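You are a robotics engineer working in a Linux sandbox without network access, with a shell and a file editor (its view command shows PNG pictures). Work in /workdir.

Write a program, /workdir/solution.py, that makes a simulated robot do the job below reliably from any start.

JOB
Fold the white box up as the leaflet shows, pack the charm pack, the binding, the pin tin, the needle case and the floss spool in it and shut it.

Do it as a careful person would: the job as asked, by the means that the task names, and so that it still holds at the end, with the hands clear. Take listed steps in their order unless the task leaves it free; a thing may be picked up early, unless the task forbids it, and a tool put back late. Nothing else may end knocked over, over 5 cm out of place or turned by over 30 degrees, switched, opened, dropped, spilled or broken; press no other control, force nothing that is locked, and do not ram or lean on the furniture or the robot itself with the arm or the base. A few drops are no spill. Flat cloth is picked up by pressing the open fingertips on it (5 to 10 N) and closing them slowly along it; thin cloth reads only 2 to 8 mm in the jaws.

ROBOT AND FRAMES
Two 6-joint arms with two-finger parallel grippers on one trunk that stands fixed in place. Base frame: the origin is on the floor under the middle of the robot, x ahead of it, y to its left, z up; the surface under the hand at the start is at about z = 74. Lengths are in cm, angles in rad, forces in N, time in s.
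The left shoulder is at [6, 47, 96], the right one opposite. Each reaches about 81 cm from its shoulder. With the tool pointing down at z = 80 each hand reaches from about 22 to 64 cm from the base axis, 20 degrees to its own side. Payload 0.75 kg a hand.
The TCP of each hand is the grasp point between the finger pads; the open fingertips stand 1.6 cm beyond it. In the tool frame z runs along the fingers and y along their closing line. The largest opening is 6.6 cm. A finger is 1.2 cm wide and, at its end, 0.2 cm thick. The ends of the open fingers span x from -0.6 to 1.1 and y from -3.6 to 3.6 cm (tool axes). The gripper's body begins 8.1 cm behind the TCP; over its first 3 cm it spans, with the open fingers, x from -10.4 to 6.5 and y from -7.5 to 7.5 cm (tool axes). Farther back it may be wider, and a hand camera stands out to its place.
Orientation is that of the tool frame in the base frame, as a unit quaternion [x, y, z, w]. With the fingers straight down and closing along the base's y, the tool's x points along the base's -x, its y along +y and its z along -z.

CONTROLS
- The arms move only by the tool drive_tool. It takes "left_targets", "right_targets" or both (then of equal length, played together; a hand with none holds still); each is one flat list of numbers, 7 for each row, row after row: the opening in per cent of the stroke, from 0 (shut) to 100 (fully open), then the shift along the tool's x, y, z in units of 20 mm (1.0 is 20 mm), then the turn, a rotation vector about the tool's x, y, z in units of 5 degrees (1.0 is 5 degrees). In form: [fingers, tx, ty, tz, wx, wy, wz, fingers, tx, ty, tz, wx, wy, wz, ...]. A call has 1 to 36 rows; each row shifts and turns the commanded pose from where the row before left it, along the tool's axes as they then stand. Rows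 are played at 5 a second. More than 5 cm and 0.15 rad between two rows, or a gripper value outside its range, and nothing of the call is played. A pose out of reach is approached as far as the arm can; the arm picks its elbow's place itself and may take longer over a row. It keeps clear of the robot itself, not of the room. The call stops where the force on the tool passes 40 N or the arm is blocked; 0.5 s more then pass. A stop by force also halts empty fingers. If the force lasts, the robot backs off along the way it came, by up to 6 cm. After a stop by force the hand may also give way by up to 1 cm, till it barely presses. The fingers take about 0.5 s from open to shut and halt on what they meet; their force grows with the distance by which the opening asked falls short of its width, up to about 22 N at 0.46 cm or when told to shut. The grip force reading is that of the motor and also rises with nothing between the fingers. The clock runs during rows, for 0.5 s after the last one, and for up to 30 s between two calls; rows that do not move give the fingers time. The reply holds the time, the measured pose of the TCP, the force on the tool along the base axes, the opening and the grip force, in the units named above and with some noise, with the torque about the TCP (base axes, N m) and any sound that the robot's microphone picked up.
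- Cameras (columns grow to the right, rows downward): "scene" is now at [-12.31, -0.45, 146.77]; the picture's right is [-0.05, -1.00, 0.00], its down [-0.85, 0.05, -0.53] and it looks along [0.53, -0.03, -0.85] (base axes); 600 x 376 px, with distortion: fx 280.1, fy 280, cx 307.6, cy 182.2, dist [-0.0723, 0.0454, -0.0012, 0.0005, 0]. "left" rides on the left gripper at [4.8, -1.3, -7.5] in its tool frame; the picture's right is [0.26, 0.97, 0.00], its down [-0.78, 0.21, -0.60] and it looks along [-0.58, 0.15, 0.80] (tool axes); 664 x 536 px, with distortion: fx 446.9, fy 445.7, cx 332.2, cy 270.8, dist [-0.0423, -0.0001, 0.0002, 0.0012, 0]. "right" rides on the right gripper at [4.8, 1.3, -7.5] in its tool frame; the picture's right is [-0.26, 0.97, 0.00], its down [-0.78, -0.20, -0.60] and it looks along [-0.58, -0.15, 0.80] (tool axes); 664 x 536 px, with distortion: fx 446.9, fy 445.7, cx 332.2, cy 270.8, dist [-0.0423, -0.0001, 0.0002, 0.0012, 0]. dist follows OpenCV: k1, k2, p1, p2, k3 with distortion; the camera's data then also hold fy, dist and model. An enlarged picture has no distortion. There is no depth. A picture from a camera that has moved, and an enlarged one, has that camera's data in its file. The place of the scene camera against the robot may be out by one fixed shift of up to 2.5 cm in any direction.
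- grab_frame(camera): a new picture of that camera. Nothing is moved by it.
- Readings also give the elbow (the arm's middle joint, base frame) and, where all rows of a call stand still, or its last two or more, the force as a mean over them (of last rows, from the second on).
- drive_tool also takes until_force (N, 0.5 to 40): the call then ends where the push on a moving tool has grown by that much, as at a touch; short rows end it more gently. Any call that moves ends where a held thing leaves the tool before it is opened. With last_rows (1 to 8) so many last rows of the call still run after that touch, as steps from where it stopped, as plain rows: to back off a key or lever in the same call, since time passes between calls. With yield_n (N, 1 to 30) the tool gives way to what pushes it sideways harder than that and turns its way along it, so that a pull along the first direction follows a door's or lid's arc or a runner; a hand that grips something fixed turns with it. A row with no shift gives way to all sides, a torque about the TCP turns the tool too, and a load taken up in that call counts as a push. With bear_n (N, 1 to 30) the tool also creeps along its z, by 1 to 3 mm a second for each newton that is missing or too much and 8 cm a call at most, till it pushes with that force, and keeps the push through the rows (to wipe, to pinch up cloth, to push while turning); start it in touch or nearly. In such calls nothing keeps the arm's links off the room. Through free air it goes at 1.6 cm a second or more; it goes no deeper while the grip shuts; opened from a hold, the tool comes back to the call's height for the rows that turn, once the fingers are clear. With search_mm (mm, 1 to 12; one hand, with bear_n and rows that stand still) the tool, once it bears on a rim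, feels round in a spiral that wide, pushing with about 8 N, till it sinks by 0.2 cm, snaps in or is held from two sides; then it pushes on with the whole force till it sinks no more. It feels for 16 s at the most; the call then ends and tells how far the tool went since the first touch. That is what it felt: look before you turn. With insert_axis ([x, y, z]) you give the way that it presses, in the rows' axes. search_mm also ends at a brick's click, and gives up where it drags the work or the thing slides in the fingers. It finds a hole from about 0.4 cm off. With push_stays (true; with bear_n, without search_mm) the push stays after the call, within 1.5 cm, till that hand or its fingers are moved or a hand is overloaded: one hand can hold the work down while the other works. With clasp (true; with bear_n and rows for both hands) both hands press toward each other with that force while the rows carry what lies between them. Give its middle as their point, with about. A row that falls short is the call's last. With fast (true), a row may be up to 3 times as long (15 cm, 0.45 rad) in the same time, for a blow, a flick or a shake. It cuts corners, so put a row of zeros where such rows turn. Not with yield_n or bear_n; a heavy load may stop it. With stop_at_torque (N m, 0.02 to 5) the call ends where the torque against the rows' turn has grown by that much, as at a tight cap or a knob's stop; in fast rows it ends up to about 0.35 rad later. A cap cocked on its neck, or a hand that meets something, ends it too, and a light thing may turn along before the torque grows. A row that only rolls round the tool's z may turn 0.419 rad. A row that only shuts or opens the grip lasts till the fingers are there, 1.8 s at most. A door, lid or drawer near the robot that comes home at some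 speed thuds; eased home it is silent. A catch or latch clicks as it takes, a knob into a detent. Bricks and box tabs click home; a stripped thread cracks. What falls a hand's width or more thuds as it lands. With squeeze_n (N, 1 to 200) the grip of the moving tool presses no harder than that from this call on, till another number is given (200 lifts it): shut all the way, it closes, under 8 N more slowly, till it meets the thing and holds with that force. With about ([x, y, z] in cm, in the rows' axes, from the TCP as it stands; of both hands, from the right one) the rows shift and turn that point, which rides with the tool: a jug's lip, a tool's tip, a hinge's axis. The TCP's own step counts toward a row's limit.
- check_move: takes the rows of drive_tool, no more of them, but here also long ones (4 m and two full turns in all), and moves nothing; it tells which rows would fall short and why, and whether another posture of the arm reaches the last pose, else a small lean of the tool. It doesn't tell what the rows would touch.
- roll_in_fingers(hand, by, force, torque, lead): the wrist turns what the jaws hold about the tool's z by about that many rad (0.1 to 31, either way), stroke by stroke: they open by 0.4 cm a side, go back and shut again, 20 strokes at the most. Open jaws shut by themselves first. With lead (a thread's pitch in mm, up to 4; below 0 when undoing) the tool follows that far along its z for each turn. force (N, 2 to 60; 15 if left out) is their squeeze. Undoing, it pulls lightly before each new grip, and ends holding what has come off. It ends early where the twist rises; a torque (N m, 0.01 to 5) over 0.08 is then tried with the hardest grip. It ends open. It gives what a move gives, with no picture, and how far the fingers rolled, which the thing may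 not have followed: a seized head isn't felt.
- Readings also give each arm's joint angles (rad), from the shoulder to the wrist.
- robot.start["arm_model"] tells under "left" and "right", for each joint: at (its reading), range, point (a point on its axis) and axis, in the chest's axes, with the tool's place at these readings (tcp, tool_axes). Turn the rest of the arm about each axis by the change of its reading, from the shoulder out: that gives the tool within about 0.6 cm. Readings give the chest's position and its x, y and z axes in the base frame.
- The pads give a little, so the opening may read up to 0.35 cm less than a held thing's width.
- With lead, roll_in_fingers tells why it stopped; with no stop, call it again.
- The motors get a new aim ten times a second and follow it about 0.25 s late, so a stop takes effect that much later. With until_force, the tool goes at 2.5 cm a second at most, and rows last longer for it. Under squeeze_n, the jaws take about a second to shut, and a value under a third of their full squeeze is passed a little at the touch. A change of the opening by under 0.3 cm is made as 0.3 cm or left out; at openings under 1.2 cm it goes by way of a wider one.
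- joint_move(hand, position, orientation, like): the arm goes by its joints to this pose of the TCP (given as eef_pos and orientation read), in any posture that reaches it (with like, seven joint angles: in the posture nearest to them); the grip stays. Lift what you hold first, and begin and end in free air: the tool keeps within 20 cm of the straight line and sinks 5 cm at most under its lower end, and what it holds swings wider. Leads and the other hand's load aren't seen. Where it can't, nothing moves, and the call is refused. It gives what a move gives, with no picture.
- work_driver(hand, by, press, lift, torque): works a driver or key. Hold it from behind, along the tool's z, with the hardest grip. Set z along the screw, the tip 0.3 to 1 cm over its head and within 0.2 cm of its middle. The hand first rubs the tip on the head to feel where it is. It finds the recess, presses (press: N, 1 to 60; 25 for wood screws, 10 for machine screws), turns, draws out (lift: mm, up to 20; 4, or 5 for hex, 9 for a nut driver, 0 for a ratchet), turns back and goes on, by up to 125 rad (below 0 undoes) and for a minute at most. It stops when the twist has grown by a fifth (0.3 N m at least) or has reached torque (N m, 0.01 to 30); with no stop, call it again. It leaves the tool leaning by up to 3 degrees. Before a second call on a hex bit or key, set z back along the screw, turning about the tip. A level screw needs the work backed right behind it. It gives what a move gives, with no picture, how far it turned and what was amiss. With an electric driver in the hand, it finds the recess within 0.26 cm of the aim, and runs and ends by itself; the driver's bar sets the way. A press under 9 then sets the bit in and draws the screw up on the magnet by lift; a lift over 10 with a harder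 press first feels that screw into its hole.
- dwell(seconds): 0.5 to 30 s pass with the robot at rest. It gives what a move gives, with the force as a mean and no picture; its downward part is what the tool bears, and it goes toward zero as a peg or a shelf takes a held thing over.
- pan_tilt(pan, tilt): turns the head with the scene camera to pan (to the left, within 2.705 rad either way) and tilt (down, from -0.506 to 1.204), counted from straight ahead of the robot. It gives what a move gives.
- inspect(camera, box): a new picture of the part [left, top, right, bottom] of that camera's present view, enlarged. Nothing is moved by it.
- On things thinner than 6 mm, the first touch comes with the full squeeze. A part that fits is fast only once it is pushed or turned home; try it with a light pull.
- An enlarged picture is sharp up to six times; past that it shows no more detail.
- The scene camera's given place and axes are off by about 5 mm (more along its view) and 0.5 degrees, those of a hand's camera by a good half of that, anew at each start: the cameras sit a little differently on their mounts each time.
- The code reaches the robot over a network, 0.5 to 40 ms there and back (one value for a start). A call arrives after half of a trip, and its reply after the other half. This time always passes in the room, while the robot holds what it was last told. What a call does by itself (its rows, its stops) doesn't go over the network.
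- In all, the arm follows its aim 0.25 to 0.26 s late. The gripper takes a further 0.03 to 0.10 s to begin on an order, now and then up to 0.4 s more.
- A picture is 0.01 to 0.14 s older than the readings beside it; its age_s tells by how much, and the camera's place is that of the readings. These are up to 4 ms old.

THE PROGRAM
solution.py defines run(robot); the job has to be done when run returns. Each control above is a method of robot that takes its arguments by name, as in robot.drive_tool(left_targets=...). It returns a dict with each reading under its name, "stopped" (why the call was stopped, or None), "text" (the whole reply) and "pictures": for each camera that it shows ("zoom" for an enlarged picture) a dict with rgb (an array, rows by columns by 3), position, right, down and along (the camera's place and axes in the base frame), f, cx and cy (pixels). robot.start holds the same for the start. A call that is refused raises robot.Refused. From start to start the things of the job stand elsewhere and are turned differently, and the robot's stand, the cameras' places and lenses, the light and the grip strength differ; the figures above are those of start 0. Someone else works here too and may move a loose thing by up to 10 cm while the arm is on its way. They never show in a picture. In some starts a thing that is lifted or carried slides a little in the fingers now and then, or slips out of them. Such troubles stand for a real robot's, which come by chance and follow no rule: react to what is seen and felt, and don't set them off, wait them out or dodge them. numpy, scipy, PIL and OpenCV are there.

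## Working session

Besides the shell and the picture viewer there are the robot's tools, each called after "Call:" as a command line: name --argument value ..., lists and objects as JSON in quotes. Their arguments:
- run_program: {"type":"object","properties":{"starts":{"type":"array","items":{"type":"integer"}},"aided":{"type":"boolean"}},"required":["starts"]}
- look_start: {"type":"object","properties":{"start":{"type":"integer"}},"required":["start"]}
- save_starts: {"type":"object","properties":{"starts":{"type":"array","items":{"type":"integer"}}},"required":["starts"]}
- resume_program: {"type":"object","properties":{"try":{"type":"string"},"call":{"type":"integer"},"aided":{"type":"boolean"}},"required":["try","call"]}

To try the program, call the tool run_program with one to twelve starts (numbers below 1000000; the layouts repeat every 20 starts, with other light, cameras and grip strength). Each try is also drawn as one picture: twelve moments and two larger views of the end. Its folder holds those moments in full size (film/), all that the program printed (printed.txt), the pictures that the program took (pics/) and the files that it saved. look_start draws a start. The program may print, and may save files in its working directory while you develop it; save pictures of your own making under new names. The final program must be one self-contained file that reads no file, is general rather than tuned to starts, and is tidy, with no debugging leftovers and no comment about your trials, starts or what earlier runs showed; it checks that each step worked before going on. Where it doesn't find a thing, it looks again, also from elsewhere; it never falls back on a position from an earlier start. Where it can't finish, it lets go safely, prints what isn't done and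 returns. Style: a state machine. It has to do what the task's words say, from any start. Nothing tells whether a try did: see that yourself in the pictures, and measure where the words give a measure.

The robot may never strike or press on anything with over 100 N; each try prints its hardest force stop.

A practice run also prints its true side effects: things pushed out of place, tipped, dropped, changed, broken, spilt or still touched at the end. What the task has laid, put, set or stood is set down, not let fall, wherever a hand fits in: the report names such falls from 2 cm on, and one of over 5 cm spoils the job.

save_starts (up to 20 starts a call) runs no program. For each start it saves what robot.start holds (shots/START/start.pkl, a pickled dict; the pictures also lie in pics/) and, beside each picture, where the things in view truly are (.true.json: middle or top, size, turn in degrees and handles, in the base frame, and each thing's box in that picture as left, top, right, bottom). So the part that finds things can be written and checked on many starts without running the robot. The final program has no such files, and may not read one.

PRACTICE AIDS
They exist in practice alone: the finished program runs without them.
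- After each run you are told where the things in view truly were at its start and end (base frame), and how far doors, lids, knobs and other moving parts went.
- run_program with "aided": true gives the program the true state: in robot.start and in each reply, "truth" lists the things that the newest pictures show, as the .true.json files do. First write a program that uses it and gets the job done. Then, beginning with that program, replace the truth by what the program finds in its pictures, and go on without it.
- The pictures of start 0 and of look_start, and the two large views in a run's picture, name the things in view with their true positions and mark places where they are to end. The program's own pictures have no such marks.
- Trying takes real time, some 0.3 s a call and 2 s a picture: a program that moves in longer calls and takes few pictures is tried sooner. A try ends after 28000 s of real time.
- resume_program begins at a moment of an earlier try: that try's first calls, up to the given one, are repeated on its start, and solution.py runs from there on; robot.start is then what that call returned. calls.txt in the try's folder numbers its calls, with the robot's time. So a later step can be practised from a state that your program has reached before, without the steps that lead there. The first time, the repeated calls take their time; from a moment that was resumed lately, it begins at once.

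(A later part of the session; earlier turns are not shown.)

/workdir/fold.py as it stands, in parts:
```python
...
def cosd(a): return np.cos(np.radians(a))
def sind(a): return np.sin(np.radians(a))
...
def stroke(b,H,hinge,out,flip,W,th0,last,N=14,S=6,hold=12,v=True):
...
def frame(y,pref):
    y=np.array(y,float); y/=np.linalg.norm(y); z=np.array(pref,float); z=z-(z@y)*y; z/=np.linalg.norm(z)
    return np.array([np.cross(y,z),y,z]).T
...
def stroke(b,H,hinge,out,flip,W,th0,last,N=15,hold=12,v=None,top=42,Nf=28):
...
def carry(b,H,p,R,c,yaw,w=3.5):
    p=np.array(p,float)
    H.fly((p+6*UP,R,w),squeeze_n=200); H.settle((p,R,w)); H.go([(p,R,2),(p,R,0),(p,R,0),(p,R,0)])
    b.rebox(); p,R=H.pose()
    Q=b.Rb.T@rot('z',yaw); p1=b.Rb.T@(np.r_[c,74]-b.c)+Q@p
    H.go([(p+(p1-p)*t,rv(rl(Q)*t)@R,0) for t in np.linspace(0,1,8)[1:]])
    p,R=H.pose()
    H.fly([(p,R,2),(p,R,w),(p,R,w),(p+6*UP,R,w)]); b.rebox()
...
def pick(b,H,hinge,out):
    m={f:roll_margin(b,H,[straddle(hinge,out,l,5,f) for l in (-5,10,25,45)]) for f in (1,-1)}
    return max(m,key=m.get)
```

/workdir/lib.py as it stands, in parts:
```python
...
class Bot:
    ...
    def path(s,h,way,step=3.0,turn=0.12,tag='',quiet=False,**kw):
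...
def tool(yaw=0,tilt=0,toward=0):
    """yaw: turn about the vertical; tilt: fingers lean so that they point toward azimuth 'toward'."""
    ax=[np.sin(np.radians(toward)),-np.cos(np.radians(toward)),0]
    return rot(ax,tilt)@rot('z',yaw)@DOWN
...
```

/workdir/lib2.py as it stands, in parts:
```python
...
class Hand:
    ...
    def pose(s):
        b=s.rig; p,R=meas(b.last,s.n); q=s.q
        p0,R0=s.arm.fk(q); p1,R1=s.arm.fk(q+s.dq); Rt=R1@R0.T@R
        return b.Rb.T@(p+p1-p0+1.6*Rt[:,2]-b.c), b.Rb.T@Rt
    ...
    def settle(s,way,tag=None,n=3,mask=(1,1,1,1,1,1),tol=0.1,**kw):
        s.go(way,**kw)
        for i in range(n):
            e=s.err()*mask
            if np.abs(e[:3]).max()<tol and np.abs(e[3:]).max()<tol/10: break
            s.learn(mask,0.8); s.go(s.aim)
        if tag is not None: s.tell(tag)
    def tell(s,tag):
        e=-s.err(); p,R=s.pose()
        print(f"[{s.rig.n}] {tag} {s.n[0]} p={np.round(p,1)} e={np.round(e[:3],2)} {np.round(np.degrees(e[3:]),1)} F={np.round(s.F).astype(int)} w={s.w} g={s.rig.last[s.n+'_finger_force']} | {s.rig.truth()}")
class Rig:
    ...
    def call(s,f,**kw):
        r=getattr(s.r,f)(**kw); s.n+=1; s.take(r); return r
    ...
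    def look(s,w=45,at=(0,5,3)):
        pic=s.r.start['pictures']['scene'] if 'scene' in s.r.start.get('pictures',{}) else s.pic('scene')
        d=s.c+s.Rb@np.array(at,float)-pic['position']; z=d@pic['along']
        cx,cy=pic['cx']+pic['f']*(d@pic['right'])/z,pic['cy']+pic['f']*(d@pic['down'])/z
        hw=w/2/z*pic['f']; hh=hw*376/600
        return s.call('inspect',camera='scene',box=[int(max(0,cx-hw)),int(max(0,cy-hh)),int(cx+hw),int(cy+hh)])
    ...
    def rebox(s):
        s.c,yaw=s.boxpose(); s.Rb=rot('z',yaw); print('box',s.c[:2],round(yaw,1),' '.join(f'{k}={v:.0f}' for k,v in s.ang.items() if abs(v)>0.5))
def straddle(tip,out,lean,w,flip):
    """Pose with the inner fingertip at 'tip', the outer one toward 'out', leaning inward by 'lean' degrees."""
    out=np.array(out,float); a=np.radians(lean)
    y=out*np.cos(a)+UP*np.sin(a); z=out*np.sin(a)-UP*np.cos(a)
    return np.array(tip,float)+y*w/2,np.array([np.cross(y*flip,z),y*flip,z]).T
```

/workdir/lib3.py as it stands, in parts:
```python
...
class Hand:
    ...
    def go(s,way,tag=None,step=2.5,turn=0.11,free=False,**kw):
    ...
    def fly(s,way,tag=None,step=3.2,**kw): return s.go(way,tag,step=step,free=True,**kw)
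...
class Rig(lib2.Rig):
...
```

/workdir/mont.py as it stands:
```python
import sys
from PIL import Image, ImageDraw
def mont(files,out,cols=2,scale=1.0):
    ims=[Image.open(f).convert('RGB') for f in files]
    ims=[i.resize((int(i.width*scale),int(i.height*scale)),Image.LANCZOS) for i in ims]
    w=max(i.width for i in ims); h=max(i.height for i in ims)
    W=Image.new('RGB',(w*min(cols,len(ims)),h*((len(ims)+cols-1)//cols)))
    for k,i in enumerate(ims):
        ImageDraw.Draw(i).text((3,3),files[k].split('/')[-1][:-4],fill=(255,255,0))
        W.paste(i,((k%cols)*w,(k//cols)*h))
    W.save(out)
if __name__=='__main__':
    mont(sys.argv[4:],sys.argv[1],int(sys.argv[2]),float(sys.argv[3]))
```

Call:
resume_program --try "045_start0" --call 370 --aided true

```text
start 0: the program ran to its end; ended at 894 s after 200 calls; force stops 5, the hardest at 44 N; side effects: none; picture: runs/046_start0/film.png
truly, at the start (base frame, cm): white box middle [43.1, 22.2, 74.1], turned -6.0 degrees; charm pack middle [52.4, -8.8, 75.7], turned -86.0 degrees; white box inside top [43.1, 22.4, 74.3], turned -6.0 degrees; binding middle [47.4, -16.4, 75.9], turned -90.0 degrees; pin tin middle [42.4, -8.4, 75.7], turned -90.0 degrees; needle case middle [33.4, -10.0, 75.6], turned -96.0 degrees; floss spool middle [37.9, -16.9, 76.0], turned -90.0 degrees; white box left side middle [31.6, 23.5, 74.1], turned to 0.0 degrees (shut 90.0, open 0.0); white box front wall middle [41.8, 10.2, 74.1], turned to -0.0 degrees (shut 90.0, open 0.0); white box wall top middle [41.5, 7.5, 74.1], turned to -0.0 degrees (shut 90.0, open 0.0); white box left front ear middle [30.3, 11.3, 74.1], turned to -0.0 degrees (shut 90.0, open 0.0); white box back wall middle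 [44.5, 34.2, 74.1], turned to -0.0 degrees (shut 90.0, open 0.0); white box right side middle [54.6, 20.9, 74.1], turned to 0.0 degrees (shut 90.0, open 0.0); white box inner wall middle [41.2, 4.8, 74.1], turned to 0.0 degrees (shut 90.0, open 0.0); white box left back ear middle [33.0, 35.4, 74.1], turned to 0.0 degrees (shut 90.0, open 0.0); white box right front ear middle [53.2, 8.8, 74.1], turned to -0.0 degrees (shut 90.0, open 0.0)
truly, at the end (base frame, cm): white box middle [34.1, 9.8, 74.2], turned -1.0 degrees; charm pack middle [52.4, -8.8, 75.7], turned -86.0 degrees; white box inside top [34.1, 10.0, 74.3], turned -1.0 degrees; binding middle [47.4, -16.4, 75.9], turned -90.0 degrees; pin tin middle [42.4, -8.4, 75.7], turned -90.0 degrees; needle case middle [33.4, -10.0, 75.6], turned -96.0 degrees; floss spool middle [37.9, -16.9, 76.0], turned -90.0 degrees; white box left lid wing middle [23.9, 33.9, 74.2], turned to 0.7 degrees (shut 90.0, open 0.0); white box lid middle [34.5, 33.4, 74.1], turned to 0.1 degrees (shut 90.0, open 0.0); white box lid flap middle [34.6, 42.6, 76.1], turned to 86.8 degrees (shut 90.0, open 0.0); white box left back ear middle [27.7, 19.4, 76.6], turned to 86.4 degrees (shut 90.0, open 0.0); white box back wall middle [34.3, 21.9, 74.2], turned to -0.1 degrees (shut 90.0, open 0.0); white box right lid wing middle [43.2, 33.6, 76.0], turned to 89.0 degrees (shut 90.0, open 0.0); white box wall top middle [33.9, 0.4, 79.0], turned to 79.9 degrees (shut 90.0, open 0.0); white box front wall middle [33.9, 0.1, 76.6], turned to 89.5 degrees (shut 90.0, open 0.0); white box inner wall middle [33.9, 0.8, 76.7], turned to 99.2 degrees (shut 90.0, open 0.0)
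truly, parts that move: white box left side turns from 90 (shut) to 0 (open) degrees: 0 at the start, 0 to 88.7 on the way, 88.7 at the end; white box front wall turns from 90 (shut) to 0 (open) degrees: -0 at the start, -0 to 89.5 on the way, 89.5 at the end; white box wall top turns from 90 (shut) to 0 (open) degrees: -0 at the start, -0 to 79.9 on the way, 79.9 at the end; white box left front ear turns from 90 (shut) to 0 (open) degrees: -0 at the start, -0 to -0 on the way, -0 at the end; white box back wall turns from 90 (shut) to 0 (open) degrees: -0 at the start, -0.2 to -0 on the way, -0.1 at the end; white box right side turns from 90 (shut) to 0 (open) degrees: 0 at the start, 0 to 88.9 on the way, 88.8 at the end; white box inner wall turns from 90 (shut) to 0 (open) degrees: 0 at the start, 0 to 99.2 on the way, 99.2 at the end; white box left back ear turns from 90 (shut) to 0 (open) degrees: 0 at the start, 0 to 86.9 on the way, 86.4 at the end
ot's body; short by 0.4 cm and 0.0 rad)
   TEXT left hand out of reach, approached as far as the arm can: row 1 (row 1: the arm would meet the robot's body; short by 1.5 cm and 0.0 rad)
[531] close l p=[-10.3  23.8   2.1] e=[-0.26  0.36 -0.41] [0.6 0.9 0.1] F=[-4  0  2] w=4.26 g=0.0 | 
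[532] seat l p=[-10.1  23.9   2. ] e=[-0.34  0.5  -0.38] [0.5 0.9 0. ] F=[ 5 -1 -3] w=3.96 g=0.1 | 
[533] roll l p=[-7.5 24.   2.6] e=[ 1.62  0.51 -1.27] [ 0.2 -4.5 -1.8] F=[-6  2  3] w=3.14 g=0.1 | 
   d 0.91 trim 3 drift [ 0.58 -0.2   0.3 ] box [34.1  9.8] -0.9 Tk=87 RW=89 LW=1 Wt=80 Fw=90 Iw=99 LB=86 RB=86 Ls=89 Rs=89
MARK 536
   TEXT left hand out of reach, approached as far as the arm can: row 3 (row 3: the arm would meet the robot's body; short by 1.3 cm and 0.0 rad)
   TEXT left hand out of reach, approached as far as the arm can: row 1 (row 1: the arm would meet the robot's body; short by 1.2 cm and 0.0 rad)
   TEXT left hand out of reach, approached as far as the arm can: row 1 (row 1: the arm would meet the robot's body; short by 1.2 cm and 0.0 rad)
   TEXT left hand out of reach, approached as far as the arm can: row 1 (row 1: the arm would meet the robot's body; short by 0.5 cm and 0.0 rad)
[548] close l p=[-10.7  24.    4.6] e=[-0.59  0.44  2.3 ] [0.8 1.4 0.6] F=[-5  1  2] w=4.55 g=0.1 | 
[549] seat l p=[-10.4  24.1   4.6] e=[-0.54  0.53  2.43] [1.  1.1 0.4] F=[ 6 -2 -4] w=4.22 g=0.0 | 
[550] roll l p=[-8.  24.1  5.1] e=[1.19 0.5  1.33] [ 0.8 -4.2 -1.8] F=[-7  2  3] w=3.46 g=0.1 | 
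   d 0.95 trim 3 drift [ 0.2  -0.13  2.89] box [34.1  9.8] -0.9 Tk=87 RW=89 LW=1 Wt=80 Fw=90 Iw=99 LB=86 RB=86 Ls=89 Rs=89
MARK 553
   TEXT left hand out of reach, approached as far as the arm can: row 2 (row 2: the arm would meet the robot's body; short by 1.9 cm and 0.0 rad)
   TEXT left hand out of reach, approached as far as the arm can: row 1 (row 1: the arm would meet the robot's body; short by 1.7 cm and 0.0 rad)
   TEXT left hand out of reach, approached as far as the arm can: row 1 (row 1: the arm would meet the robot's body; short by 0.3 cm and 0.0 rad)
[565] close l p=[-10.4  23.8   2.1] e=[-0.38  0.29  1.18] [0.7 1.3 0.8] F=[-3  0  3] w=4.49 g=0.1 | 
[566] seat l p=[-10.2  24.    1.9] e=[-0.47  0.52  1.04] [0.8 1.1 0.7] F=[ 5 -1 -3] w=4.19 g=0.0 | 
[567] roll l p=[-7.6 23.8  2.6] e=[1.43 0.36 0.15] [ 0.1 -4.2 -1.3] F=[-5  2  2] w=3.4 g=0.0 | 
   d 1.07 trim 3 drift [ 0.39 -0.16  1.72] box [34.1  9.8] -0.9 Tk=87 RW=89 LW=1 Wt=80 Fw=90 Iw=99 LB=86 RB=86 Ls=89 Rs=89
MARK 570
```

```bash
cd /workdir; grep -v TEXT runs/046_start0/printed.txt | head -52 | cut -c1-190
```

```text
box [36.2 10.3] -8.0 Tk=87 Wt=80 Fw=90 Iw=99
[382] close l p=[10.4 23.7 -0.2] e=[0.3  0.02 0.02] [ 0.5 -0.7 -0.1] F=[ 1  0 12] w=5.05 g=6.8 | LB=87 RB=86 Ls=89 Rs=89
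[383] seat l p=[10.6 23.7 -0.2] e=[0.43 0.04 0.1 ] [ 0.4 -0.9 -0. ] F=[-10   1  22] w=4.65 g=0.1 | 
[384] roll l p=[ 9.2 23.7  1.1] e=[-0.12  0.05 -0.29] [-0.1  2.9  1.1] F=[ 5  0 20] w=3.5 g=0.0 | box[-0.4 -0.1  0.2] yaw1 tilt0 RW=3
   d 0.93 trim 2 drift [ 0.37 -0.07  0.03] box [35.9 10.3] -7.5 Tk=87 RW=3 Wt=80 Fw=90 Iw=99 LB=87 RB=86 Ls=89 Rs=89
MARK 387
[397] close l p=[10.3 23.4 -0.2] e=[ 0.24 -0.01  0.01] [-0.3 -0.8 -0.3] F=[ 6  0 12] w=4.75 g=8.7 | RW=4
[398] seat l p=[10.5 23.4 -0.3] e=[0.54 0.   0.07] [-0.2 -1.1 -0.2] F=[-6  0 21] w=4.32 g=0.1 | RW=3
[399] roll l p=[ 9.1 23.5  1.2] e=[-0.1   0.09 -0.07] [-1.3  3.   2. ] F=[ 4  0 21] w=3.7 g=10.9 | box[-0.5 -0.1  0.2] yaw1 tilt0 RW=44
   d 0.97 trim 3 drift [0.33 0.1  0.11] box [35.6 10.4] -6.2 Tk=87 RW=17 Wt=80 Fw=90 Iw=99 LB=87 RB=86 Ls=89 Rs=89
MARK 402
[412] close l p=[ 9.5 23.5 -0.2] e=[ 0.07 -0.03  0.04] [ 0.5 -0.5 -0.3] F=[ 2  0 14] w=5.87 g=7.0 | RW=18
[413] roll l p=[ 8.4 23.5  1.6] e=[-0.21 -0.06 -0.12] [-0.7  3.   1.2] F=[ 2  1 24] w=4.79 g=0.1 | box[ 0.2 -0.1  0.2] yaw0 tilt0 RW=77
   d 1.98 trim 3 drift [-0.01 -0.18  0.24] box [35.7 10.4] -5.3 Tk=87 RW=37 Wt=80 Fw=90 Iw=99 LB=87 RB=86 Ls=89 Rs=89
MARK 416
[427] close l p=[ 8.8 23.6 -0.1] e=[-0.05  0.05  0.06] [ 0.1 -0.4  0.5] F=[ 2  0 12] w=5.45 g=6.8 | RW=40
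[428] roll14 l p=[ 8.2 23.6  0.5] e=[-0.04  0.12  0.06] [-0.1  0.6  0.9] F=[10 -1 10] w=4.46 g=0.2 | box[-0.1 -0.   0.2] yaw1 tilt0 RW=67
[429] roll28 l p=[ 7.7 23.7  0.9] e=[0.05 0.14 0.17] [-1.  -0.   1.6] F=[5 2 6] w=3.37 g=0.1 | box[-0.3 -0.1  0.2] yaw1 tilt0 RW=88
[430] roll42 l p=[ 7.  23.6  0.8] e=[0.   0.06 0.02] [-1.2  1.3  1.6] F=[ 9  1 21] w=2.15 g=0.1 | box[-0.5 -0.2  0.2] yaw2 tilt0 RW=106
[431] squeeze l p=[ 6.5 23.6  0.4] e=[-0.06  0.05 -0.02] [-0.7  1.6  1.2] F=[ 9  2 19] w=0.99 g=0.0 | box[-0.5 -0.2  0.2] yaw2 tilt0 RW=122
   r 2.02 th 161.0
[432] pivot l p=[ 6.  23.5  0.6] e=[ 0.46 -0.03  0.26] [ -0.7 -15.5   1.1] F=[ 1  0 10] w=2.15 g=0.0 | box[-1.6 -0.2  0.2] yaw4 tilt0 RW=94
[433] press l p=[ 6.1 23.6  0.5] e=[0.59 0.   0.44] [ -0.9 -15.7   2.4] F=[-3  2 16] w=2.18 g=0.0 | box[-1.6 -0.2  0.2] yaw4 tilt0 RW=93
[434] press l p=[ 6.1 23.6  0.5] e=[0.76 0.   0.65] [ -0.7 -15.9   2.3] F=[-6  3 23] w=2.24 g=0.1 | box[-1.6 -0.2  0.2] yaw4 tilt0 RW=92
[435] press l p=[ 6.1 23.5  0.6] e=[ 0.83 -0.04  0.83] [ -0.7 -16.4   2.3] F=[-9  4 26] w=2.24 g=0.1 | box[-1.6 -0.2  0.2] yaw4 tilt0 
[436] press l p=[ 6.1 23.5  0.6] e=[ 0.86 -0.04  0.88] [ -0.6 -16.3   2.1] F=[-8  2 27] w=2.24 g=0.0 | box[-1.6 -0.2  0.2] yaw4 tilt0 
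[437] press l p=[ 6.1 23.5  0.6] e=[ 0.89 -0.03  0.92] [ -0.7 -16.5   2.2] F=[-10   4  29] w=2.24 g=0.0 | box[-1.6 -0.2  0.2] yaw4 tilt0 
[438] press l p=[ 6.1 23.5  0.6] e=[ 0.85 -0.04  0.88] [ -0.4 -16.6   2.2] F=[-5  4 23] w=2.21 g=0.1 | box[-1.6 -0.2  0.2] yaw4 tilt0 
[439] press l p=[ 6.1 23.5  0.6] e=[ 0.99 -0.03  1.03] [ -0.6 -17.    2.3] F=[-11   5  30] w=2.24 g=0.0 | box[-1.6 -0.2  0.2] yaw4 tilt0 
[440] held l p=[ 6.1 23.6  0.6] e=[ 0.99 -0.03  1.03] [ -0.4 -17.    2.2] F=[-11   5  30] w=2.24 g=0.2 | box[-1.6 -0.2  0.2] yaw4 tilt0 
[441] back l p=[ 5.9 23.2  0.9] e=[-0.61 -0.38  0.22] [ -3.1 -13.5   1.7] F=[-10   2  38] w=2.15 g=0.1 | box[-1.7 -0.5  0.2] yaw4 tilt0 RW=111
   STOP stopped in row 1 (left hand): the force on the tool passed its limit at 40 N (the readings
   d 2.59 trim 3 drift [-0.54 -0.57  0.23] box [33.8 10.1] -1.0 Tk=87 RW=63 LW=1 Wt=80 Fw=90 Iw=99 LB=86 RB=86 Ls=89 Rs=89
MARK 444
[454] close l p=[ 7.2 23.4 -0.1] e=[-0.16 -0.09  0.04] [ 0.2 -0.3 -1.2] F=[ 3  0 17] w=5.35 g=2.3 | RW=70
[455] roll13 l p=[ 6.7 23.5  0.5] e=[-0.06 -0.    0.09] [-0.1  0.2  0.7] F=[10 -2 10] w=4.39 g=1.0 | RW=99
[456] roll25 l p=[ 6.3 23.5  0.8] e=[0.18 0.01 0.1 ] [-1.   2.1  1.3] F=[ 3 -1 10] w=3.56 g=3.9 | RW=124
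[457] roll38 l p=[ 5.8 23.5  0.8] e=[ 0.12 -0.07  0.  ] [-0.4  3.2  0.9] F=[ 4 -1 22] w=2.48 g=0.1 | RW=145
   r 2.68 th 144.0
[458] pivot l p=[ 5.7 23.4  0.7] e=[ 0.23 -0.07 -0.37] [ -0.7 -16.6   1.1] F=[-1  1 12] w=2.57 g=0.1 | RW=150
[459] press l p=[ 5.7 23.4  0.7] e=[ 0.39 -0.06 -0.18] [ -1.1 -17.3   1.7] F=[-3  4 22] w=2.57 g=0.1 | RW=149
[460] press l p=[ 5.7 23.4  0.7] e=[ 0.49 -0.05  0.  ] [ -1.2 -17.5   1.7] F=[-3  7 24] w=2.57 g=0.2 | 
[461] press l p=[ 5.7 23.4  0.7] e=[ 0.56 -0.06  0.1 ] [ -1.1 -17.6   1.7] F=[-7  7 27] w=2.57 g=0.0 | 
[462] press l p=[ 5.7 23.4  0.7] e=[ 0.57 -0.06  0.11] [ -1.1 -17.6   1.7] F=[-6  8 27] w=2.57 g=0.1 | 
[463] press l p=[ 5.7 23.4  0.7] e=[ 0.6  -0.06  0.15] [ -1.3 -17.9   1.8] F=[-7  9 29] w=2.57 g=0.1 | 
[464] press l p=[ 5.7 23.4  0.7] e=[ 0.56 -0.07  0.12] [ -1.  -17.6   1.9] F=[-7  8 24] w=2.51 g=0.0 | RW=150
[465] press l p=[ 5.7 23.4  0.7] e=[ 0.66 -0.07  0.21] [ -1.2 -18.    1.9] F=[-11  10  34] w=2.54 g=0.0 | 
[466] held l p=[ 5.7 23.4  0.7] e=[ 0.66 -0.08  0.21] [ -1.2 -18.    1.9] F=[-12   8  35] w=2.51 g=0.0 | 
   STOP stopped in row 5 (left hand): the force on the tool passed its limit at 44 N (the readings
[467] back l p=[ 5.8 23.1  1.1] e=[-0.3  -0.33  0.17] [-4.7 -7.4  2.4] F=[-2  2  2] w=2.61 g=0.1 | box[ 0.3 -0.3  0.2] yaw0 tilt0 RW=143
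   d 4.04 trim 3 drift [ 0.15 -0.73  0.08] box [34.1  9.8] -1.5 Tk=87 RW=89 LW=1 Wt=80 Fw=90 Iw=99 LB=86 RB=86 Ls=89 Rs=89
MARK 470
```

```bash
cd /workdir; grep -B1 -A1 '^\[458\]' runs/046_start0/printed.txt | cut -c1-260; cat > solution.py <<'E'
import sys; sys.path.insert(0,'/workdir')
from fold import *
def run(robot):
    b=Rig(robot,resume=470); L,R=b.L,b.R; b.look(); b.rebox()
    L.fly(((0,5,14),tool(0)))
    carry(b,L,(0,-9.3,2.5),tool(0),(35,13),-24)
    for n,s in (('LW',-1),):
      for i in range(6):
        h=(8.58*s,23.5,0); f=pick(b,L,h,s*U)
        L.fly(((0,15,16),straddle(h,s*U,0,5,f)[1]))
        b.look(50,(0,25,0))
        stroke(b,L,h,s*U,f,4.07,b.ang.get(n,0),170,v=1,hold=3)
        print('MARK',b.n)
        if b.ang[n]>70: break
    L.fly(((-20,35,25),tool(0))); b.look(55,(0,15,0)); b.rebox()
    print('MARK',b.n)
E
```

```text
   TEXT left hand out of reach, approached as far as the arm can: row 2 (row 2: the arm can't take that pose from this posture; short by 0.4 cm and 0.035 rad)
[458] pivot l p=[ 5.7 23.4  0.7] e=[ 0.23 -0.07 -0.37] [ -0.7 -16.6   1.1] F=[-1  1 12] w=2.57 g=0.1 | RW=150
[459] press l p=[ 5.7 23.4  0.7] e=[ 0.39 -0.06 -0.18] [ -1.1 -17.3   1.7] F=[-3  4 22] w=2.57 g=0.1 | RW=149
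```

Call:
resume_program --try "046_start0" --call 470 --aided true

```text
start 0: the program ran to its end; ended at 913 s after 93 calls; force stops 2, the hardest at 44 N; side effects: none; picture: runs/047_start0/film.png
truly, at the start (base frame, cm): white box middle [43.1, 22.2, 74.1], turned -6.0 degrees; charm pack middle [52.4, -8.8, 75.7], turned -86.0 degrees; white box inside top [43.1, 22.4, 74.3], turned -6.0 degrees; binding middle [47.4, -16.4, 75.9], turned -90.0 degrees; pin tin middle [42.4, -8.4, 75.7], turned -90.0 degrees; needle case middle [33.4, -10.0, 75.6], turned -96.0 degrees; floss spool middle [37.9, -16.9, 76.0], turned -90.0 degrees; white box left side middle [31.6, 23.5, 74.1], turned to 0.0 degrees (shut 90.0, open 0.0); white box front wall middle [41.8, 10.2, 74.1], turned to -0.0 degrees (shut 90.0, open 0.0); white box wall top middle [41.5, 7.5, 74.1], turned to -0.0 degrees (shut 90.0, open 0.0); white box left front ear middle [30.3, 11.3, 74.1], turned to -0.0 degrees (shut 90.0, open 0.0); white box back wall middle [44.5, 34.2, 74.1], turned to -0.0 degrees (shut 90.0, open 0.0); white box right side middle [54.6, 20.9, 74.1], turned to 0.0 degrees (shut 90.0, open 0.0); white box inner wall middle [41.2, 4.8, 74.1], turned to 0.0 degrees (shut 90.0, open 0.0); white box left back ear middle [33.0, 35.4, 74.1], turned to 0.0 degrees (shut 90.0, open 0.0); white box right front ear middle [53.2, 8.8, 74.1], turned to -0.0 degrees (shut 90.0, open 0.0)
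truly, at the end (base frame, cm): white box middle [38.5, 11.5, 74.2], turned -22.0 degrees; charm pack middle [52.4, -8.8, 75.7], turned -86.0 degrees; white box inside top [38.5, 11.7, 74.3], turned -22.0 degrees; binding middle [47.4, -16.4, 75.9], turned -90.0 degrees; pin tin middle [42.4, -8.4, 75.7], turned -90.0 degrees; needle case middle [33.4, -10.0, 75.6], turned -96.0 degrees; floss spool middle [37.9, -16.9, 76.0], turned -90.0 degrees; kit box parts board middle [43.4, -12.4, 74.4], turned -90.0 degrees; white box wall top middle [35.0, 2.8, 79.0], turned to 79.7 degrees (shut 90.0, open 0.0); white box front wall middle [34.9, 2.5, 76.6], turned to 89.5 degrees (shut 90.0, open 0.0); white box inner wall middle [35.1, 3.2, 76.7], turned to 99.3 degrees (shut 90.0, open 0.0); white box left front ear middle [29.2, 5.2, 76.6], turned to 89.6 degrees (shut 90.0, open 0.0); white box left lid wing middle [39.7, 36.8, 76.0], turned to 101.6 degrees (shut 90.0, open 0.0); white box lid flap middle [50.7, 42.0, 76.1], turned to 86.7 degrees (shut 90.0, open 0.0); white box left side middle [29.9, 14.9, 76.6], turned to 88.7 degrees (shut 90.0, open 0.0); white box lid middle [47.3, 33.4, 74.1], turned to 0.0 degrees (shut 90.0, open 0.0)
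truly, parts that move: white box left side turns from 90 (shut) to 0 (open) degrees: 0 at the start, 0 to 88.8 on the way, 88.7 at the end; white box front wall turns from 90 (shut) to 0 (open) degrees: -0 at the start, -0 to 89.9 on the way, 89.5 at the end; white box wall top turns from 90 (shut) to 0 (open) degrees: -0 at the start, -0 to 80.1 on the way, 79.7 at the end; white box left front ear turns from 90 (shut) to 0 (open) degrees: -0 at the start, -0 to 89.6 on the way, 89.6 at the end; white box back wall turns from 90 (shut) to 0 (open) degrees: -0 at the start, -0.2 to -0 on the way, -0 at the end; white box right side turns from 90 (shut) to 0 (open) degrees: 0 at the start, 0 to 88.9 on the way, 88.8 at the end; white box inner wall turns from 90 (shut) to 0 (open) degrees: 0 at the start, 0 to 100.3 on the way, 99.3 at the end; white box left back ear turns from 90 (shut) to 0 (open) degrees: 0 at the start, 0 to 86.6 on the way, 86.3 at the end
   -0.24] [-0.2 -0.1  0.1] F=[-13   0  24] w=2.54 g=3.1 | box[ 1.3 -0.1  0.2] yaw0 tilt0 
[531] back l p=[-5.5 23.4  0.5] e=[0.96 0.   0.52] [-0.1 -2.7  0.2] F=[-15   0  36] w=2.01 g=0.1 | box[ 1.3 -0.1  0.2] yaw0 tilt0 LW=129
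   d 2.71 trim -2 drift [ 1.49 -0.04  0.07] box [37.6 12. ] -22.0 RW=89 Tk=87 RB=86 LW=70 LB=86 Wt=80 Fw=90 Ls=89 Rs=89 Iw=99
MARK 534
[544] close l p=[-7.4 23.4 -0.1] e=[-0.24 -0.04  0.03] [-0.1  0.6  0.6] F=[-7  0 21] w=4.72 g=0.2 | box[-0.4 -0.1  0.2] yaw0 tilt0 LW=74
[545] roll13 l p=[-6.8 23.4  0.3] e=[-0.33 -0.08 -0.05] [-0.   0.4  0.3] F=[-16   1  25] w=3.76 g=1.1 | box[-0.2 -0.1  0.2] yaw0 tilt0 LW=110
[546] roll25 l p=[-6.  23.4  0.5] e=[-0.11 -0.07 -0.11] [-0.1  0.1  0.3] F=[-15   0  22] w=2.64 g=0.1 | LW=142
[547] roll38 l p=[-5.5 23.4  0.5] e=[ 0.08 -0.07 -0.23] [-0.2 -0.6  0.1] F=[-16   0  22] w=2.01 g=0.0 | box[ 0.2 -0.   0.2] yaw0 tilt0 LW=151
   r 2.8 th 153.0
[548] pivot l p=[-4.7 23.4  0.2] e=[ 0.24 -0.05 -0.52] [-0.2 -0.7  0.6] F=[5 0 9] w=2.31 g=0.1 | box[ 0.8 -0.1  0.2] yaw0 tilt0 LW=168
[549] press l p=[-4.7 23.4  0.1] e=[ 0.14 -0.03 -0.37] [-0.2 -0.7  0.6] F=[-12  -1  22] w=2.28 g=0.0 | box[ 0.8 -0.1  0.2] yaw0 tilt0 LW=169
[550] press l p=[-4.7 23.4  0.1] e=[ 0.04 -0.03 -0.23] [-0.3 -0.4  0.7] F=[-13   0  26] w=2.28 g=0.1 | box[ 0.8 -0.1  0.2] yaw0 tilt0 
[551] press l p=[-4.7 23.4  0.1] e=[ 0.01 -0.02 -0.16] [-0.3 -0.4  0.7] F=[-14  -1  26] w=2.28 g=0.1 | box[ 0.8 -0.1  0.2] yaw0 tilt0 
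[552] press l p=[-4.7 23.4  0.1] e=[-0.   -0.02 -0.12] [-0.2 -0.3  0.6] F=[-16  -1  30] w=2.28 g=0.1 | box[ 0.8 -0.1  0.2] yaw0 tilt0 
[553] press l p=[-4.7 23.4  0.1] e=[ 0.04 -0.02 -0.16] [-0.1 -0.2  0.6] F=[-10   1  23] w=2.28 g=0.1 | box[ 0.8 -0.1  0.2] yaw0 tilt0 
[554] press l p=[-4.6 23.4  0.1] e=[-0.03 -0.   -0.05] [-0.1 -0.2  0.6] F=[-17  -1  30] w=2.24 g=0.0 | box[ 0.8 -0.1  0.2] yaw0 tilt0 
[555] press l p=[-4.6 23.4  0.1] e=[ 0.02 -0.02 -0.09] [-0.4 -0.4  0.6] F=[-5  0 22] w=2.24 g=0.1 | box[ 0.8 -0.1  0.2] yaw0 tilt0 
[556] held l p=[-4.6 23.4  0.1] e=[ 0.04 -0.01 -0.09] [-0.3 -0.4  0.6] F=[-6  0 22] w=2.24 g=0.0 | box[ 0.8 -0.1  0.2] yaw0 tilt0 
[557] back l p=[-4.3 23.4  0.4] e=[ 0.7  -0.02  0.51] [-0.3 -1.7  0.6] F=[-16   0  33] w=1.91 g=0.0 | box[ 0.8 -0.1  0.2] yaw0 tilt0 LW=156
   d 4.01 trim -2 drift [ 1.2  -0.13  0.05] box [38.5 11.5] -22.0 RW=89 Tk=87 RB=86 LW=102 LB=86 Wt=80 Fw=90 Ls=89 Rs=89 Iw=99
MARK 560
box [38.5 11.5] -21.9 RW=89 Tk=87 RB=86 LW=102 LB=86 Wt=80 Fw=90 Ls=89 Rs=89 Iw=99 LF=90
MARK 563
```

```bash
cd /workdir; cat >> fold.py <<'E'
def lid_ray(t): return np.array([0,cosd(t),sind(t)])
def lid_point(t,rho,off=0,a=None):
    if a is None: a=np.interp(t,[0,20,70,126,170,180],[0,12,39,66,85,90])
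    return np.array([0,9.66,0.15])+4.8*lid_ray(a)+rho*lid_ray(t)+off*lid_ray(t+90)
def hold_front(b,H,u=-6.5,lean=40):
    p=np.array([u,-9.3,3.0]); R=frame(V,[sind(lean),0,-cosd(lean)])
    if R[2,0]>0: R=R@rot('z',180)
    H.fly((p-6*R[:,2]+2*UP,R,3.5),squeeze_n=200); H.settle((p,R,3.5)); H.go([(p,R,2),(p,R,0),(p,R,0),(p,R,0)],'hold')
def let_go(b,H):
    p,R=H.pose(); H.fly([(p,R,2),(p,R,3),(p,R,3),(p-7*R[:,2],R,3)])
def lift_lid(b,H,flip,top=50):
    def P(t,w):
        l=max(0,t-12)*0.9; return lid_point(t,18.2,2.4),frame(flip*lid_ray(l),lid_ray(l-90)),w
    p,R,w=P(0,3.5); H.fly((p+7*UP,R,w),squeeze_n=200); H.settle((p,R,w)); H.go([P(0,w) for w in (1.5,0,0,0)],'tuck')
    H.go([P(t,0) for t in np.linspace(0,top,14)[1:]],'lift'); b.call('dwell',seconds=3)
    H.go([P(t,0) for t in np.linspace(top,20,8)[1:]],'down')
    p,R,w=P(20,4); H.fly([(p,R,w)]*3+[(p-6*R[:,2],R,w)],'off')
def rear_at(tip,l,flip,w=6.6):
    y=lid_ray(-l); return tip-y*w/2,frame(flip*y,lid_ray(-90-l)),w
def lid_pose(t,flip,off=0,a=None):
    l=np.interp(t,[50,120,170],[40,25,0])
    tip=lid_point(t,18.14,-0.15-off,a)-2.5*lid_ray(max(t,50))
    return rear_at(tip,l,flip)
E
cat > solution.py <<'E'
import sys; sys.path.insert(0,'/workdir')
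from fold import *
def run(robot):
    b=Rig(robot,resume=563); L,R=b.L,b.R; b.look(55,(0,15,0)); b.rebox()
    hold_front(b,R); b.look(55,(0,15,0)); b.rebox()
    f=pick(b,L,(0,32.6,0),V)
    lift_lid(b,L,f); b.look(55,(0,15,0)); b.rebox()
    print('MARK',b.n)
    t0=b.ang['Bw']+b.ang['Lid']
    p,Q,w=lid_pose(t0,f,0.8); L.fly((p+4*V+8*UP,Q,w)); L.fly([(p+4*V,Q,w),(p,Q,w)],'under')
    for a,c in ((t0,50),(50,90),(90,120),(120,145)):
        L.go([lid_pose(t,f) for t in np.linspace(a,c,11)[1:]],'push'); b.look(55,(0,10,8))
    print('MARK',b.n)
    let_go(b,R); R.fly(((-10,-30,14),tool(0,20,90)))
    for a,c in ((145,160),(160,168),(168,174),(174,180)):
        L.go([lid_pose(t,f) for t in np.linspace(a,c,6)[1:]],'push'); b.look(45,(0,0,5))
    p,Q,w=lid_pose(180,f); L.go([(p,Q,w,-10*UP)]*5,'press'); b.call('dwell',seconds=10)
    print('MARK',b.n)
    L.go((p+0.5*UP,Q,w),'ease'); L.fly((p+15*UP+10*V,Q,w),'off'); b.look(45,(0,0,5)); b.rebox()
E
```

```text
(no output)
```

Call:
resume_program --try "047_start0" --call 563 --aided true

```text
start 0: the program ran to its end; ended at 973 s after 54 calls; force stops 6, the hardest at 57 N; side effects: kit box lid is still touched; picture: runs/048_start0/film.png
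truly, at the start (base frame, cm): white box middle [43.1, 22.2, 74.1], turned -6.0 degrees; charm pack middle [52.4, -8.8, 75.7], turned -86.0 degrees; white box inside top [43.1, 22.4, 74.3], turned -6.0 degrees; binding middle [47.4, -16.4, 75.9], turned -90.0 degrees; pin tin middle [42.4, -8.4, 75.7], turned -90.0 degrees; needle case middle [33.4, -10.0, 75.6], turned -96.0 degrees; floss spool middle [37.9, -16.9, 76.0], turned -90.0 degrees; white box left side middle [31.6, 23.5, 74.1], turned to 0.0 degrees (shut 90.0, open 0.0); white box front wall middle [41.8, 10.2, 74.1], turned to -0.0 degrees (shut 90.0, open 0.0); white box wall top middle [41.5, 7.5, 74.1], turned to -0.0 degrees (shut 90.0, open 0.0); white box left front ear middle [30.3, 11.3, 74.1], turned to -0.0 degrees (shut 90.0, open 0.0); white box back wall middle [44.5, 34.2, 74.1], turned to -0.0 degrees (shut 90.0, open 0.0); white box right side middle [54.6, 20.9, 74.1], turned to 0.0 degrees (shut 90.0, open 0.0); white box inner wall middle [41.2, 4.8, 74.1], turned to 0.0 degrees (shut 90.0, open 0.0); white box left back ear middle [33.0, 35.4, 74.1], turned to 0.0 degrees (shut 90.0, open 0.0); white box right front ear middle [53.2, 8.8, 74.1], turned to -0.0 degrees (shut 90.0, open 0.0)
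truly, at the end (base frame, cm): white box middle [32.9, 6.3, 74.5], turned -23.0 degrees; charm pack middle [52.4, -9.7, 75.7], turned -82.0 degrees; white box inside top [32.9, 6.5, 74.7], turned -23.0 degrees; binding middle [47.9, -17.6, 75.9], turned -86.0 degrees; pin tin middle [42.4, -9.8, 75.7], turned -86.0 degrees; needle case middle [33.5, -11.9, 75.6], turned -92.0 degrees; floss spool middle [38.4, -18.5, 76.0], turned -86.0 degrees; white box lid flap middle [36.0, 13.8, 98.2], turned to 74.9 degrees (shut 90.0, open 0.0); white box lid middle [37.0, 16.0, 88.7], turned to 19.0 degrees (shut 90.0, open 0.0); white box right lid wing middle [44.3, 10.8, 88.9], turned to 88.7 degrees (shut 90.0, open 0.0); white box left lid wing middle [28.6, 17.6, 88.9], turned to 101.4 degrees (shut 90.0, open 0.0); white box right back ear middle [42.5, 12.3, 77.4], turned to 88.1 degrees (shut 90.0, open 0.0); white box back wall middle [36.9, 15.8, 77.3], turned to 71.6 degrees (shut 90.0, open 0.0); white box wall top middle [29.1, -2.4, 79.0], turned to 77.5 degrees (shut 90.0, open 0.0); white box left back ear middle [30.5, 17.5, 77.4], turned to 88.0 degrees (shut 90.0, open 0.0); white box right side middle [41.3, 2.6, 77.0], turned to 88.8 degrees (shut 90.0, open 0.0)
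truly, parts that move: white box left side turns from 90 (shut) to 0 (open) degrees: 0 at the start, 0 to 88.8 on the way, 88.6 at the end; white box front wall turns from 90 (shut) to 0 (open) degrees: -0 at the start, -0 to 90.6 on the way, 89.6 at the end; white box wall top turns from 90 (shut) to 0 (open) degrees: -0 at the start, -0 to 80.1 on the way, 77.5 at the end; white box left front ear turns from 90 (shut) to 0 (open) degrees: -0 at the start, -0 to 89.6 on the way, 89.6 at the end; white box back wall turns from 90 (shut) to 0 (open) degrees: -0 at the start, -0.2 to 91.4 on the way, 71.6 at the end; white box right side turns from 90 (shut) to 0 (open) degrees: 0 at the start, 0 to 88.8 on the way, 88.8 at the end; white box inner wall turns from 90 (shut) to 0 (open) degrees: 0 at the start, 0 to 102 on the way, 101.5 at the end; white box left back ear turns from 90 (shut) to 0 (open) degrees: 0 at the start, 0 to 112.8 on the way, 88 at the end
 box[0.  0.  1.8] yaw-1 tilt10 Lid=5 Bw=4
[586] push l p=[-0.3 21.1 15.9] e=[-0.31 -0.4  -0.49] [-0.1  0.9 -0.9] F=[10  6 -2] w=6.6 g=0.1 | box[0.  0.  1.8] yaw-1 tilt10 Lid=23 Bw=25
[589] push l p=[-0.4  9.8 20.7] e=[-0.42 -0.38 -0.45] [ 0.6  0.7 -1.3] F=[ 0  2 -4] w=6.6 g=0.0 | box[ 0.  -0.1  1.7] yaw-1 tilt10 Lid=24 RB=87
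[592] push l p=[ 0.4  4.  20.2] e=[0.42 2.82 0.71] [ 2.3 -0.2  2.2] F=[-9 14 18] w=6.63 g=1.0 | box[-0.  -0.2  1.4] yaw-2 tilt8 Tk=74 Lid=10 LB=94
[595] push l p=[ 2.6  0.2 17.3] e=[2.6  5.19 2.77] [ 3.3 -3.8  4.2] F=[-4 18 34] w=6.67 g=1.5 | box[-0.3 -0.8  0.2] yaw-4 tilt1 Wt=78 Iw=102 Tk=70 Lid=22 LB=113
MARK 597
   TEXT right hand out of reach, approached as far as the arm can: row 4 (row 4: the arm would meet the robot's body; short by 1.5 cm and 0.0 rad)
   STOP stopped in row 3 (left hand): the force on the tool passed its limit at 40 N (the readings
[600] push l p=[ 1.9 -2.9 17.3] e=[1.88 4.58 6.63] [-3.  -4.8 -0.3] F=[ 6 -3  6] w=6.6 g=0.2 | box[-1.3 -4.   0.1] yaw-10 tilt0 Fw=90 Tk=73 Bw=91 RB=98
   STOP stopped in row 4 (left hand): the force on the tool passed its limit at 49 N (the readings
[603] push l p=[ 2.3 -4.  16.8] e=[2.26 4.44 8.41] [-3.7 -6.   0.7] F=[ 8 -4  6] w=6.6 g=0.1 | box[-0.8 -4.4  0.1] yaw-9 tilt0 Lid=25 RB=94
   STOP stopped in row 5 (left hand): the force on the tool passed its limit at 48 N (the readings
[606] push l p=[ 2.3 -4.9 16.2] e=[2.3  4.06 9.52] [-1.2 -6.5  0.6] F=[ 7 -4  6] w=6.6 g=0.4 | box[-0.7 -4.5  0.1] yaw-9 tilt0 Lid=28 RB=94
   STOP stopped in row 4 (left hand): the force on the tool passed its limit at 52 N (the readings
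[609] push l p=[ 2.4 -5.2 16.1] e=[ 2.41  4.1  10.96] [-0.2 -7.2  0.8] F=[ 6 -3  8] w=6.6 g=0.1 | box[-0.5 -4.6  0.1] yaw-8 tilt0 Lid=30
   STOP stopped in row 4 (left hand): the force on the tool passed its limit at 57 N (the readings
[612] press l p=[ 2.5 -5.3 16. ] e=[ 2.48  3.94 10.87] [ 0.5 -8.   0.9] F=[ 6 -4  6] w=6.6 g=0.4 | box[-0.4 -4.6  0.1] yaw-8 tilt0 
MARK 613
   STOP stopped in row 4 (left hand): the force on the tool passed its limit at 51 N (the readings
[614] ease l p=[ 2.6 -5.6 15.8] e=[ 2.55  3.7  10.2 ] [ 1.3 -8.1  0.8] F=[ 3 -2  6] w=6.6 g=0.2 | box[-0.3 -4.8  0.1] yaw-8 tilt0 Lid=31 RB=93
[615] off l p=[ 0.1  0.6 19.6] e=[ 0.13 -0.09 -0.48] [-0.6  0.1  0.4] F=[10 -5  0] w=6.6 g=0.0 | box[-2.4 -6.4  0.6] yaw0 tilt2 Tk=75 Lid=19 LB=88 Bw=72 RB=88
box [32.9  6.3] -23.0 Wt=78 Fw=90 Iw=102 LF=90 LW=101 Tk=75 Ls=89 Lid=19 Rs=89 LB=88 Bw=72 RB=88 RW=89
```

```bash
cd /workdir; head -16 runs/048_start0/printed.txt | cut -c1-200;  python3 mont.py v/a.png 3 0.75 $(ls runs/048_start0/pics/*zoom.png | tail -12 | head -9)
```

```text
box [38.5 11.5] -21.8 Wt=80 Fw=90 Iw=99 LF=90 LW=102 Tk=87 Ls=89 Rs=89
[570] hold r p=[-7.  -9.4  2.8] e=[-0.46 -0.12 -0.18] [-0.3  0.3 -0.2] F=[-3 15  0] w=0.86 g=21.8 | box[-1.1 -0.3  1.7] yaw-1 tilt10 Iw=101 Rs=89 LB=86 RB=86
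box [37.4 11.6] -22.5 Wt=80 Fw=90 Iw=101 LF=90 LW=102 Tk=87 Ls=89 Rs=89 LB=86 RB=86
[577] tuck l p=[ 0.  32.8  2.7] e=[0.01 0.17 0.11] [ 0.  -0.1  0.6] F=[-3  0  1] w=0.2 g=21.6 | box[ 0.  -0.1  1.7] yaw-0 tilt10 Tk=91 RW=89
[578] lift l p=[-0.1 24.7 18.1] e=[-0.12  0.99  0.23] [ 1.  -0.3  1.3] F=[-9  5  0] w=0.2 g=21.4 | box[ 0.8 -0.8  1.8] yaw-4 tilt10 Tk=78 Lid=24
[580] down l p=[-0.1 31.2  9.9] e=[-0.05  0.57  0.27] [ 0.5 -0.1  0.5] F=[-8 -2  2] w=0.2 g=21.3 | box[ 0.5 -0.3  1.8] yaw-1 tilt10 Lid=11
[581] off l p=[ 0.1 30.2 15.8] e=[0.08 0.28 0.2 ] [0.3 0.  0.6] F=[ 1  0 -4] w=3.99 g=0.1 | box[ 0.3 -0.3  1.8] yaw-1 tilt10 Lid=6
box [37.6 11.2] -23.3 Wt=80 Fw=90 Iw=101 LF=90 LW=101 Tk=78 Ls=89 Lid=6 Rs=89 LB=86 RB=86 RW=89
MARK 583
[585] under l p=[ 0.  29.2  1.9] e=[0.01 0.77 0.13] [ 0.1 -0.2  1. ] F=[ 7  8 -2] w=6.6 g=0.1 | box[0.  0.  1.8] yaw-1 tilt10 Lid=5 Bw=4
[586] push l p=[-0.3 21.1 15.9] e=[-0.31 -0.4  -0.49] [-0.1  0.9 -0.9] F=[10  6 -2] w=6.6 g=0.1 | box[0.  0.  1.8] yaw-1 tilt10 Lid=23 Bw=25
[589] push l p=[-0.4  9.8 20.7] e=[-0.42 -0.38 -0.45] [ 0.6  0.7 -1.3] F=[ 0  2 -4] w=6.6 g=0.0 | box[ 0.  -0.1  1.7] yaw-1 tilt10 Lid=24 RB=87
[592] push l p=[ 0.4  4.  20.2] e=[0.42 2.82 0.71] [ 2.3 -0.2  2.2] F=[-9 14 18] w=6.63 g=1.0 | box[-0.  -0.2  1.4] yaw-2 tilt8 Tk=74 Lid=10 LB=94
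[595] push l p=[ 2.6  0.2 17.3] e=[2.6  5.19 2.77] [ 3.3 -3.8  4.2] F=[-4 18 34] w=6.67 g=1.5 | box[-0.3 -0.8  0.2] yaw-4 tilt1 Wt=78 Iw=102 Tk=70 Lid=22 LB=113
MARK 597
   TEXT right hand out of reach, approached as far as the arm can: row 4 (row 4: the arm would meet the robot's body; short by 1.5 cm and 0.0 rad)
```

View /workdir/v/a.png

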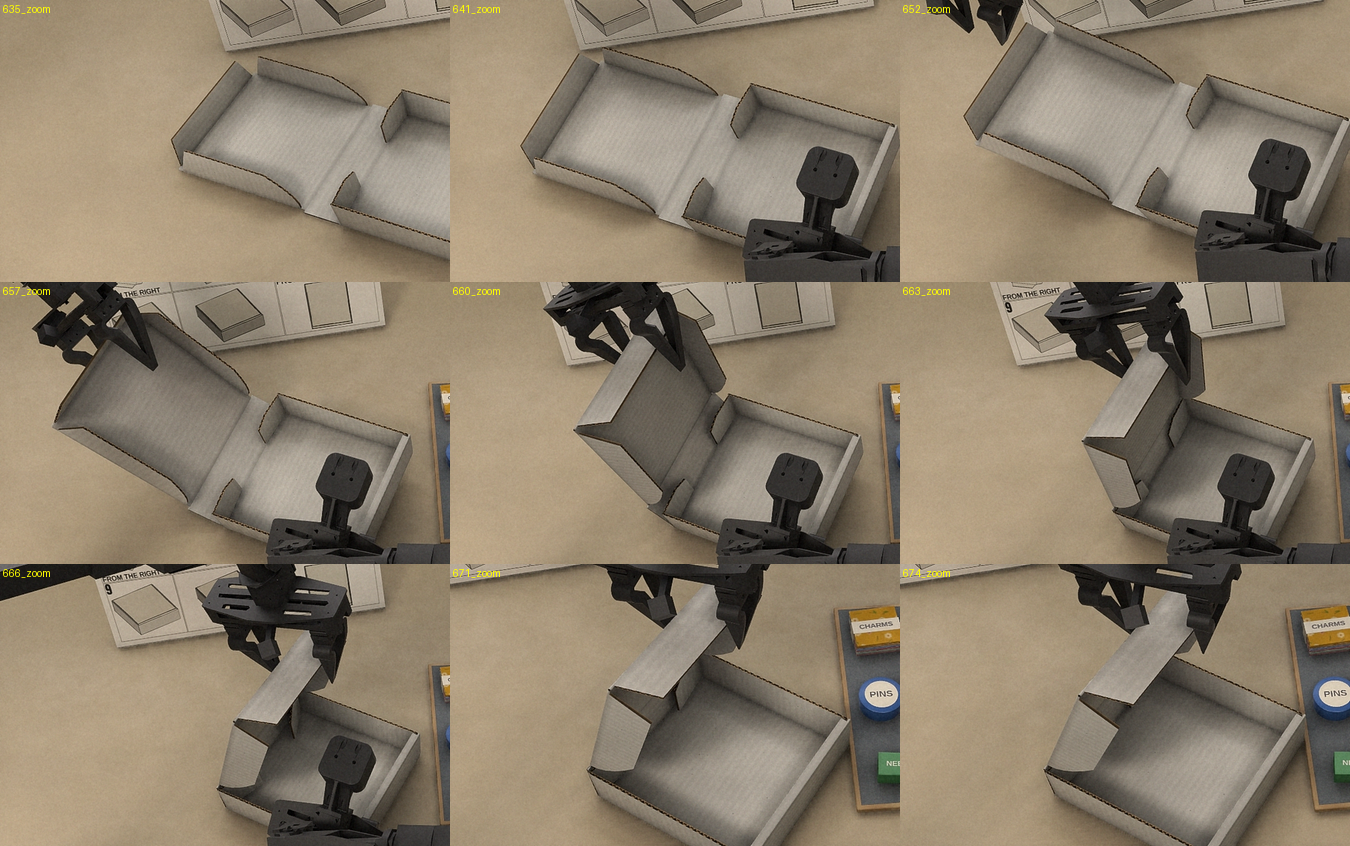

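```bash
cd /workdir; cat > solution.py <<'E'
import sys; sys.path.insert(0,'/workdir')
from fold import *
def run(robot):
    b=Rig(robot,resume=563); L,R=b.L,b.R; b.look(55,(0,15,0)); b.rebox()
    carry(b,R,(-4,-9.3,2.5),frame(V,[0.25,0,-1])@rot('z',0),(34.5,12),-17)
    hold_front(b,R,-3,10); b.look(55,(0,15,0)); b.rebox()
    f=pick(b,L,(0,32.6,0),V)
    lift_lid(b,L,f); b.look(55,(0,15,0)); b.rebox()
    print('MARK',b.n)
    t0=b.ang['Bw']+b.ang['Lid']
    p,Q,w=lid_pose(t0,f,0.8); L.fly((p+4*V+8*UP,Q,w)); L.fly([(p+4*V,Q,w),(p,Q,w)],'under')
    for a,c in ((t0,50),(50,90),(90,118)):
        L.go([lid_pose(t,f) for t in np.linspace(a,c,11)[1:]],'push'); b.look(55,(0,10,8))
    print('MARK',b.n)
    let_go(b,R); R.fly(((-5,-30,14),tool(0,20,90))); b.look(55,(0,10,8)); L.tell('free')
    for a,c in ((118,135),(135,150),(150,160),(160,168),(168,174),(174,180)):
        r=L.go([lid_pose(t,f) for t in np.linspace(a,c,6)[1:]],'push'); b.look(45,(0,0,5))
        if r['stopped']: return
    p,Q,w=lid_pose(180,f); L.go([(p,Q,w,-10*UP)]*5,'press'); b.call('dwell',seconds=10)
    print('MARK',b.n)
    L.go((p+0.5*UP,Q,w),'ease'); L.fly((p+15*UP+10*V,Q,w),'off'); b.look(45,(0,0,5)); b.rebox()
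E
```

```text
(no output)
```

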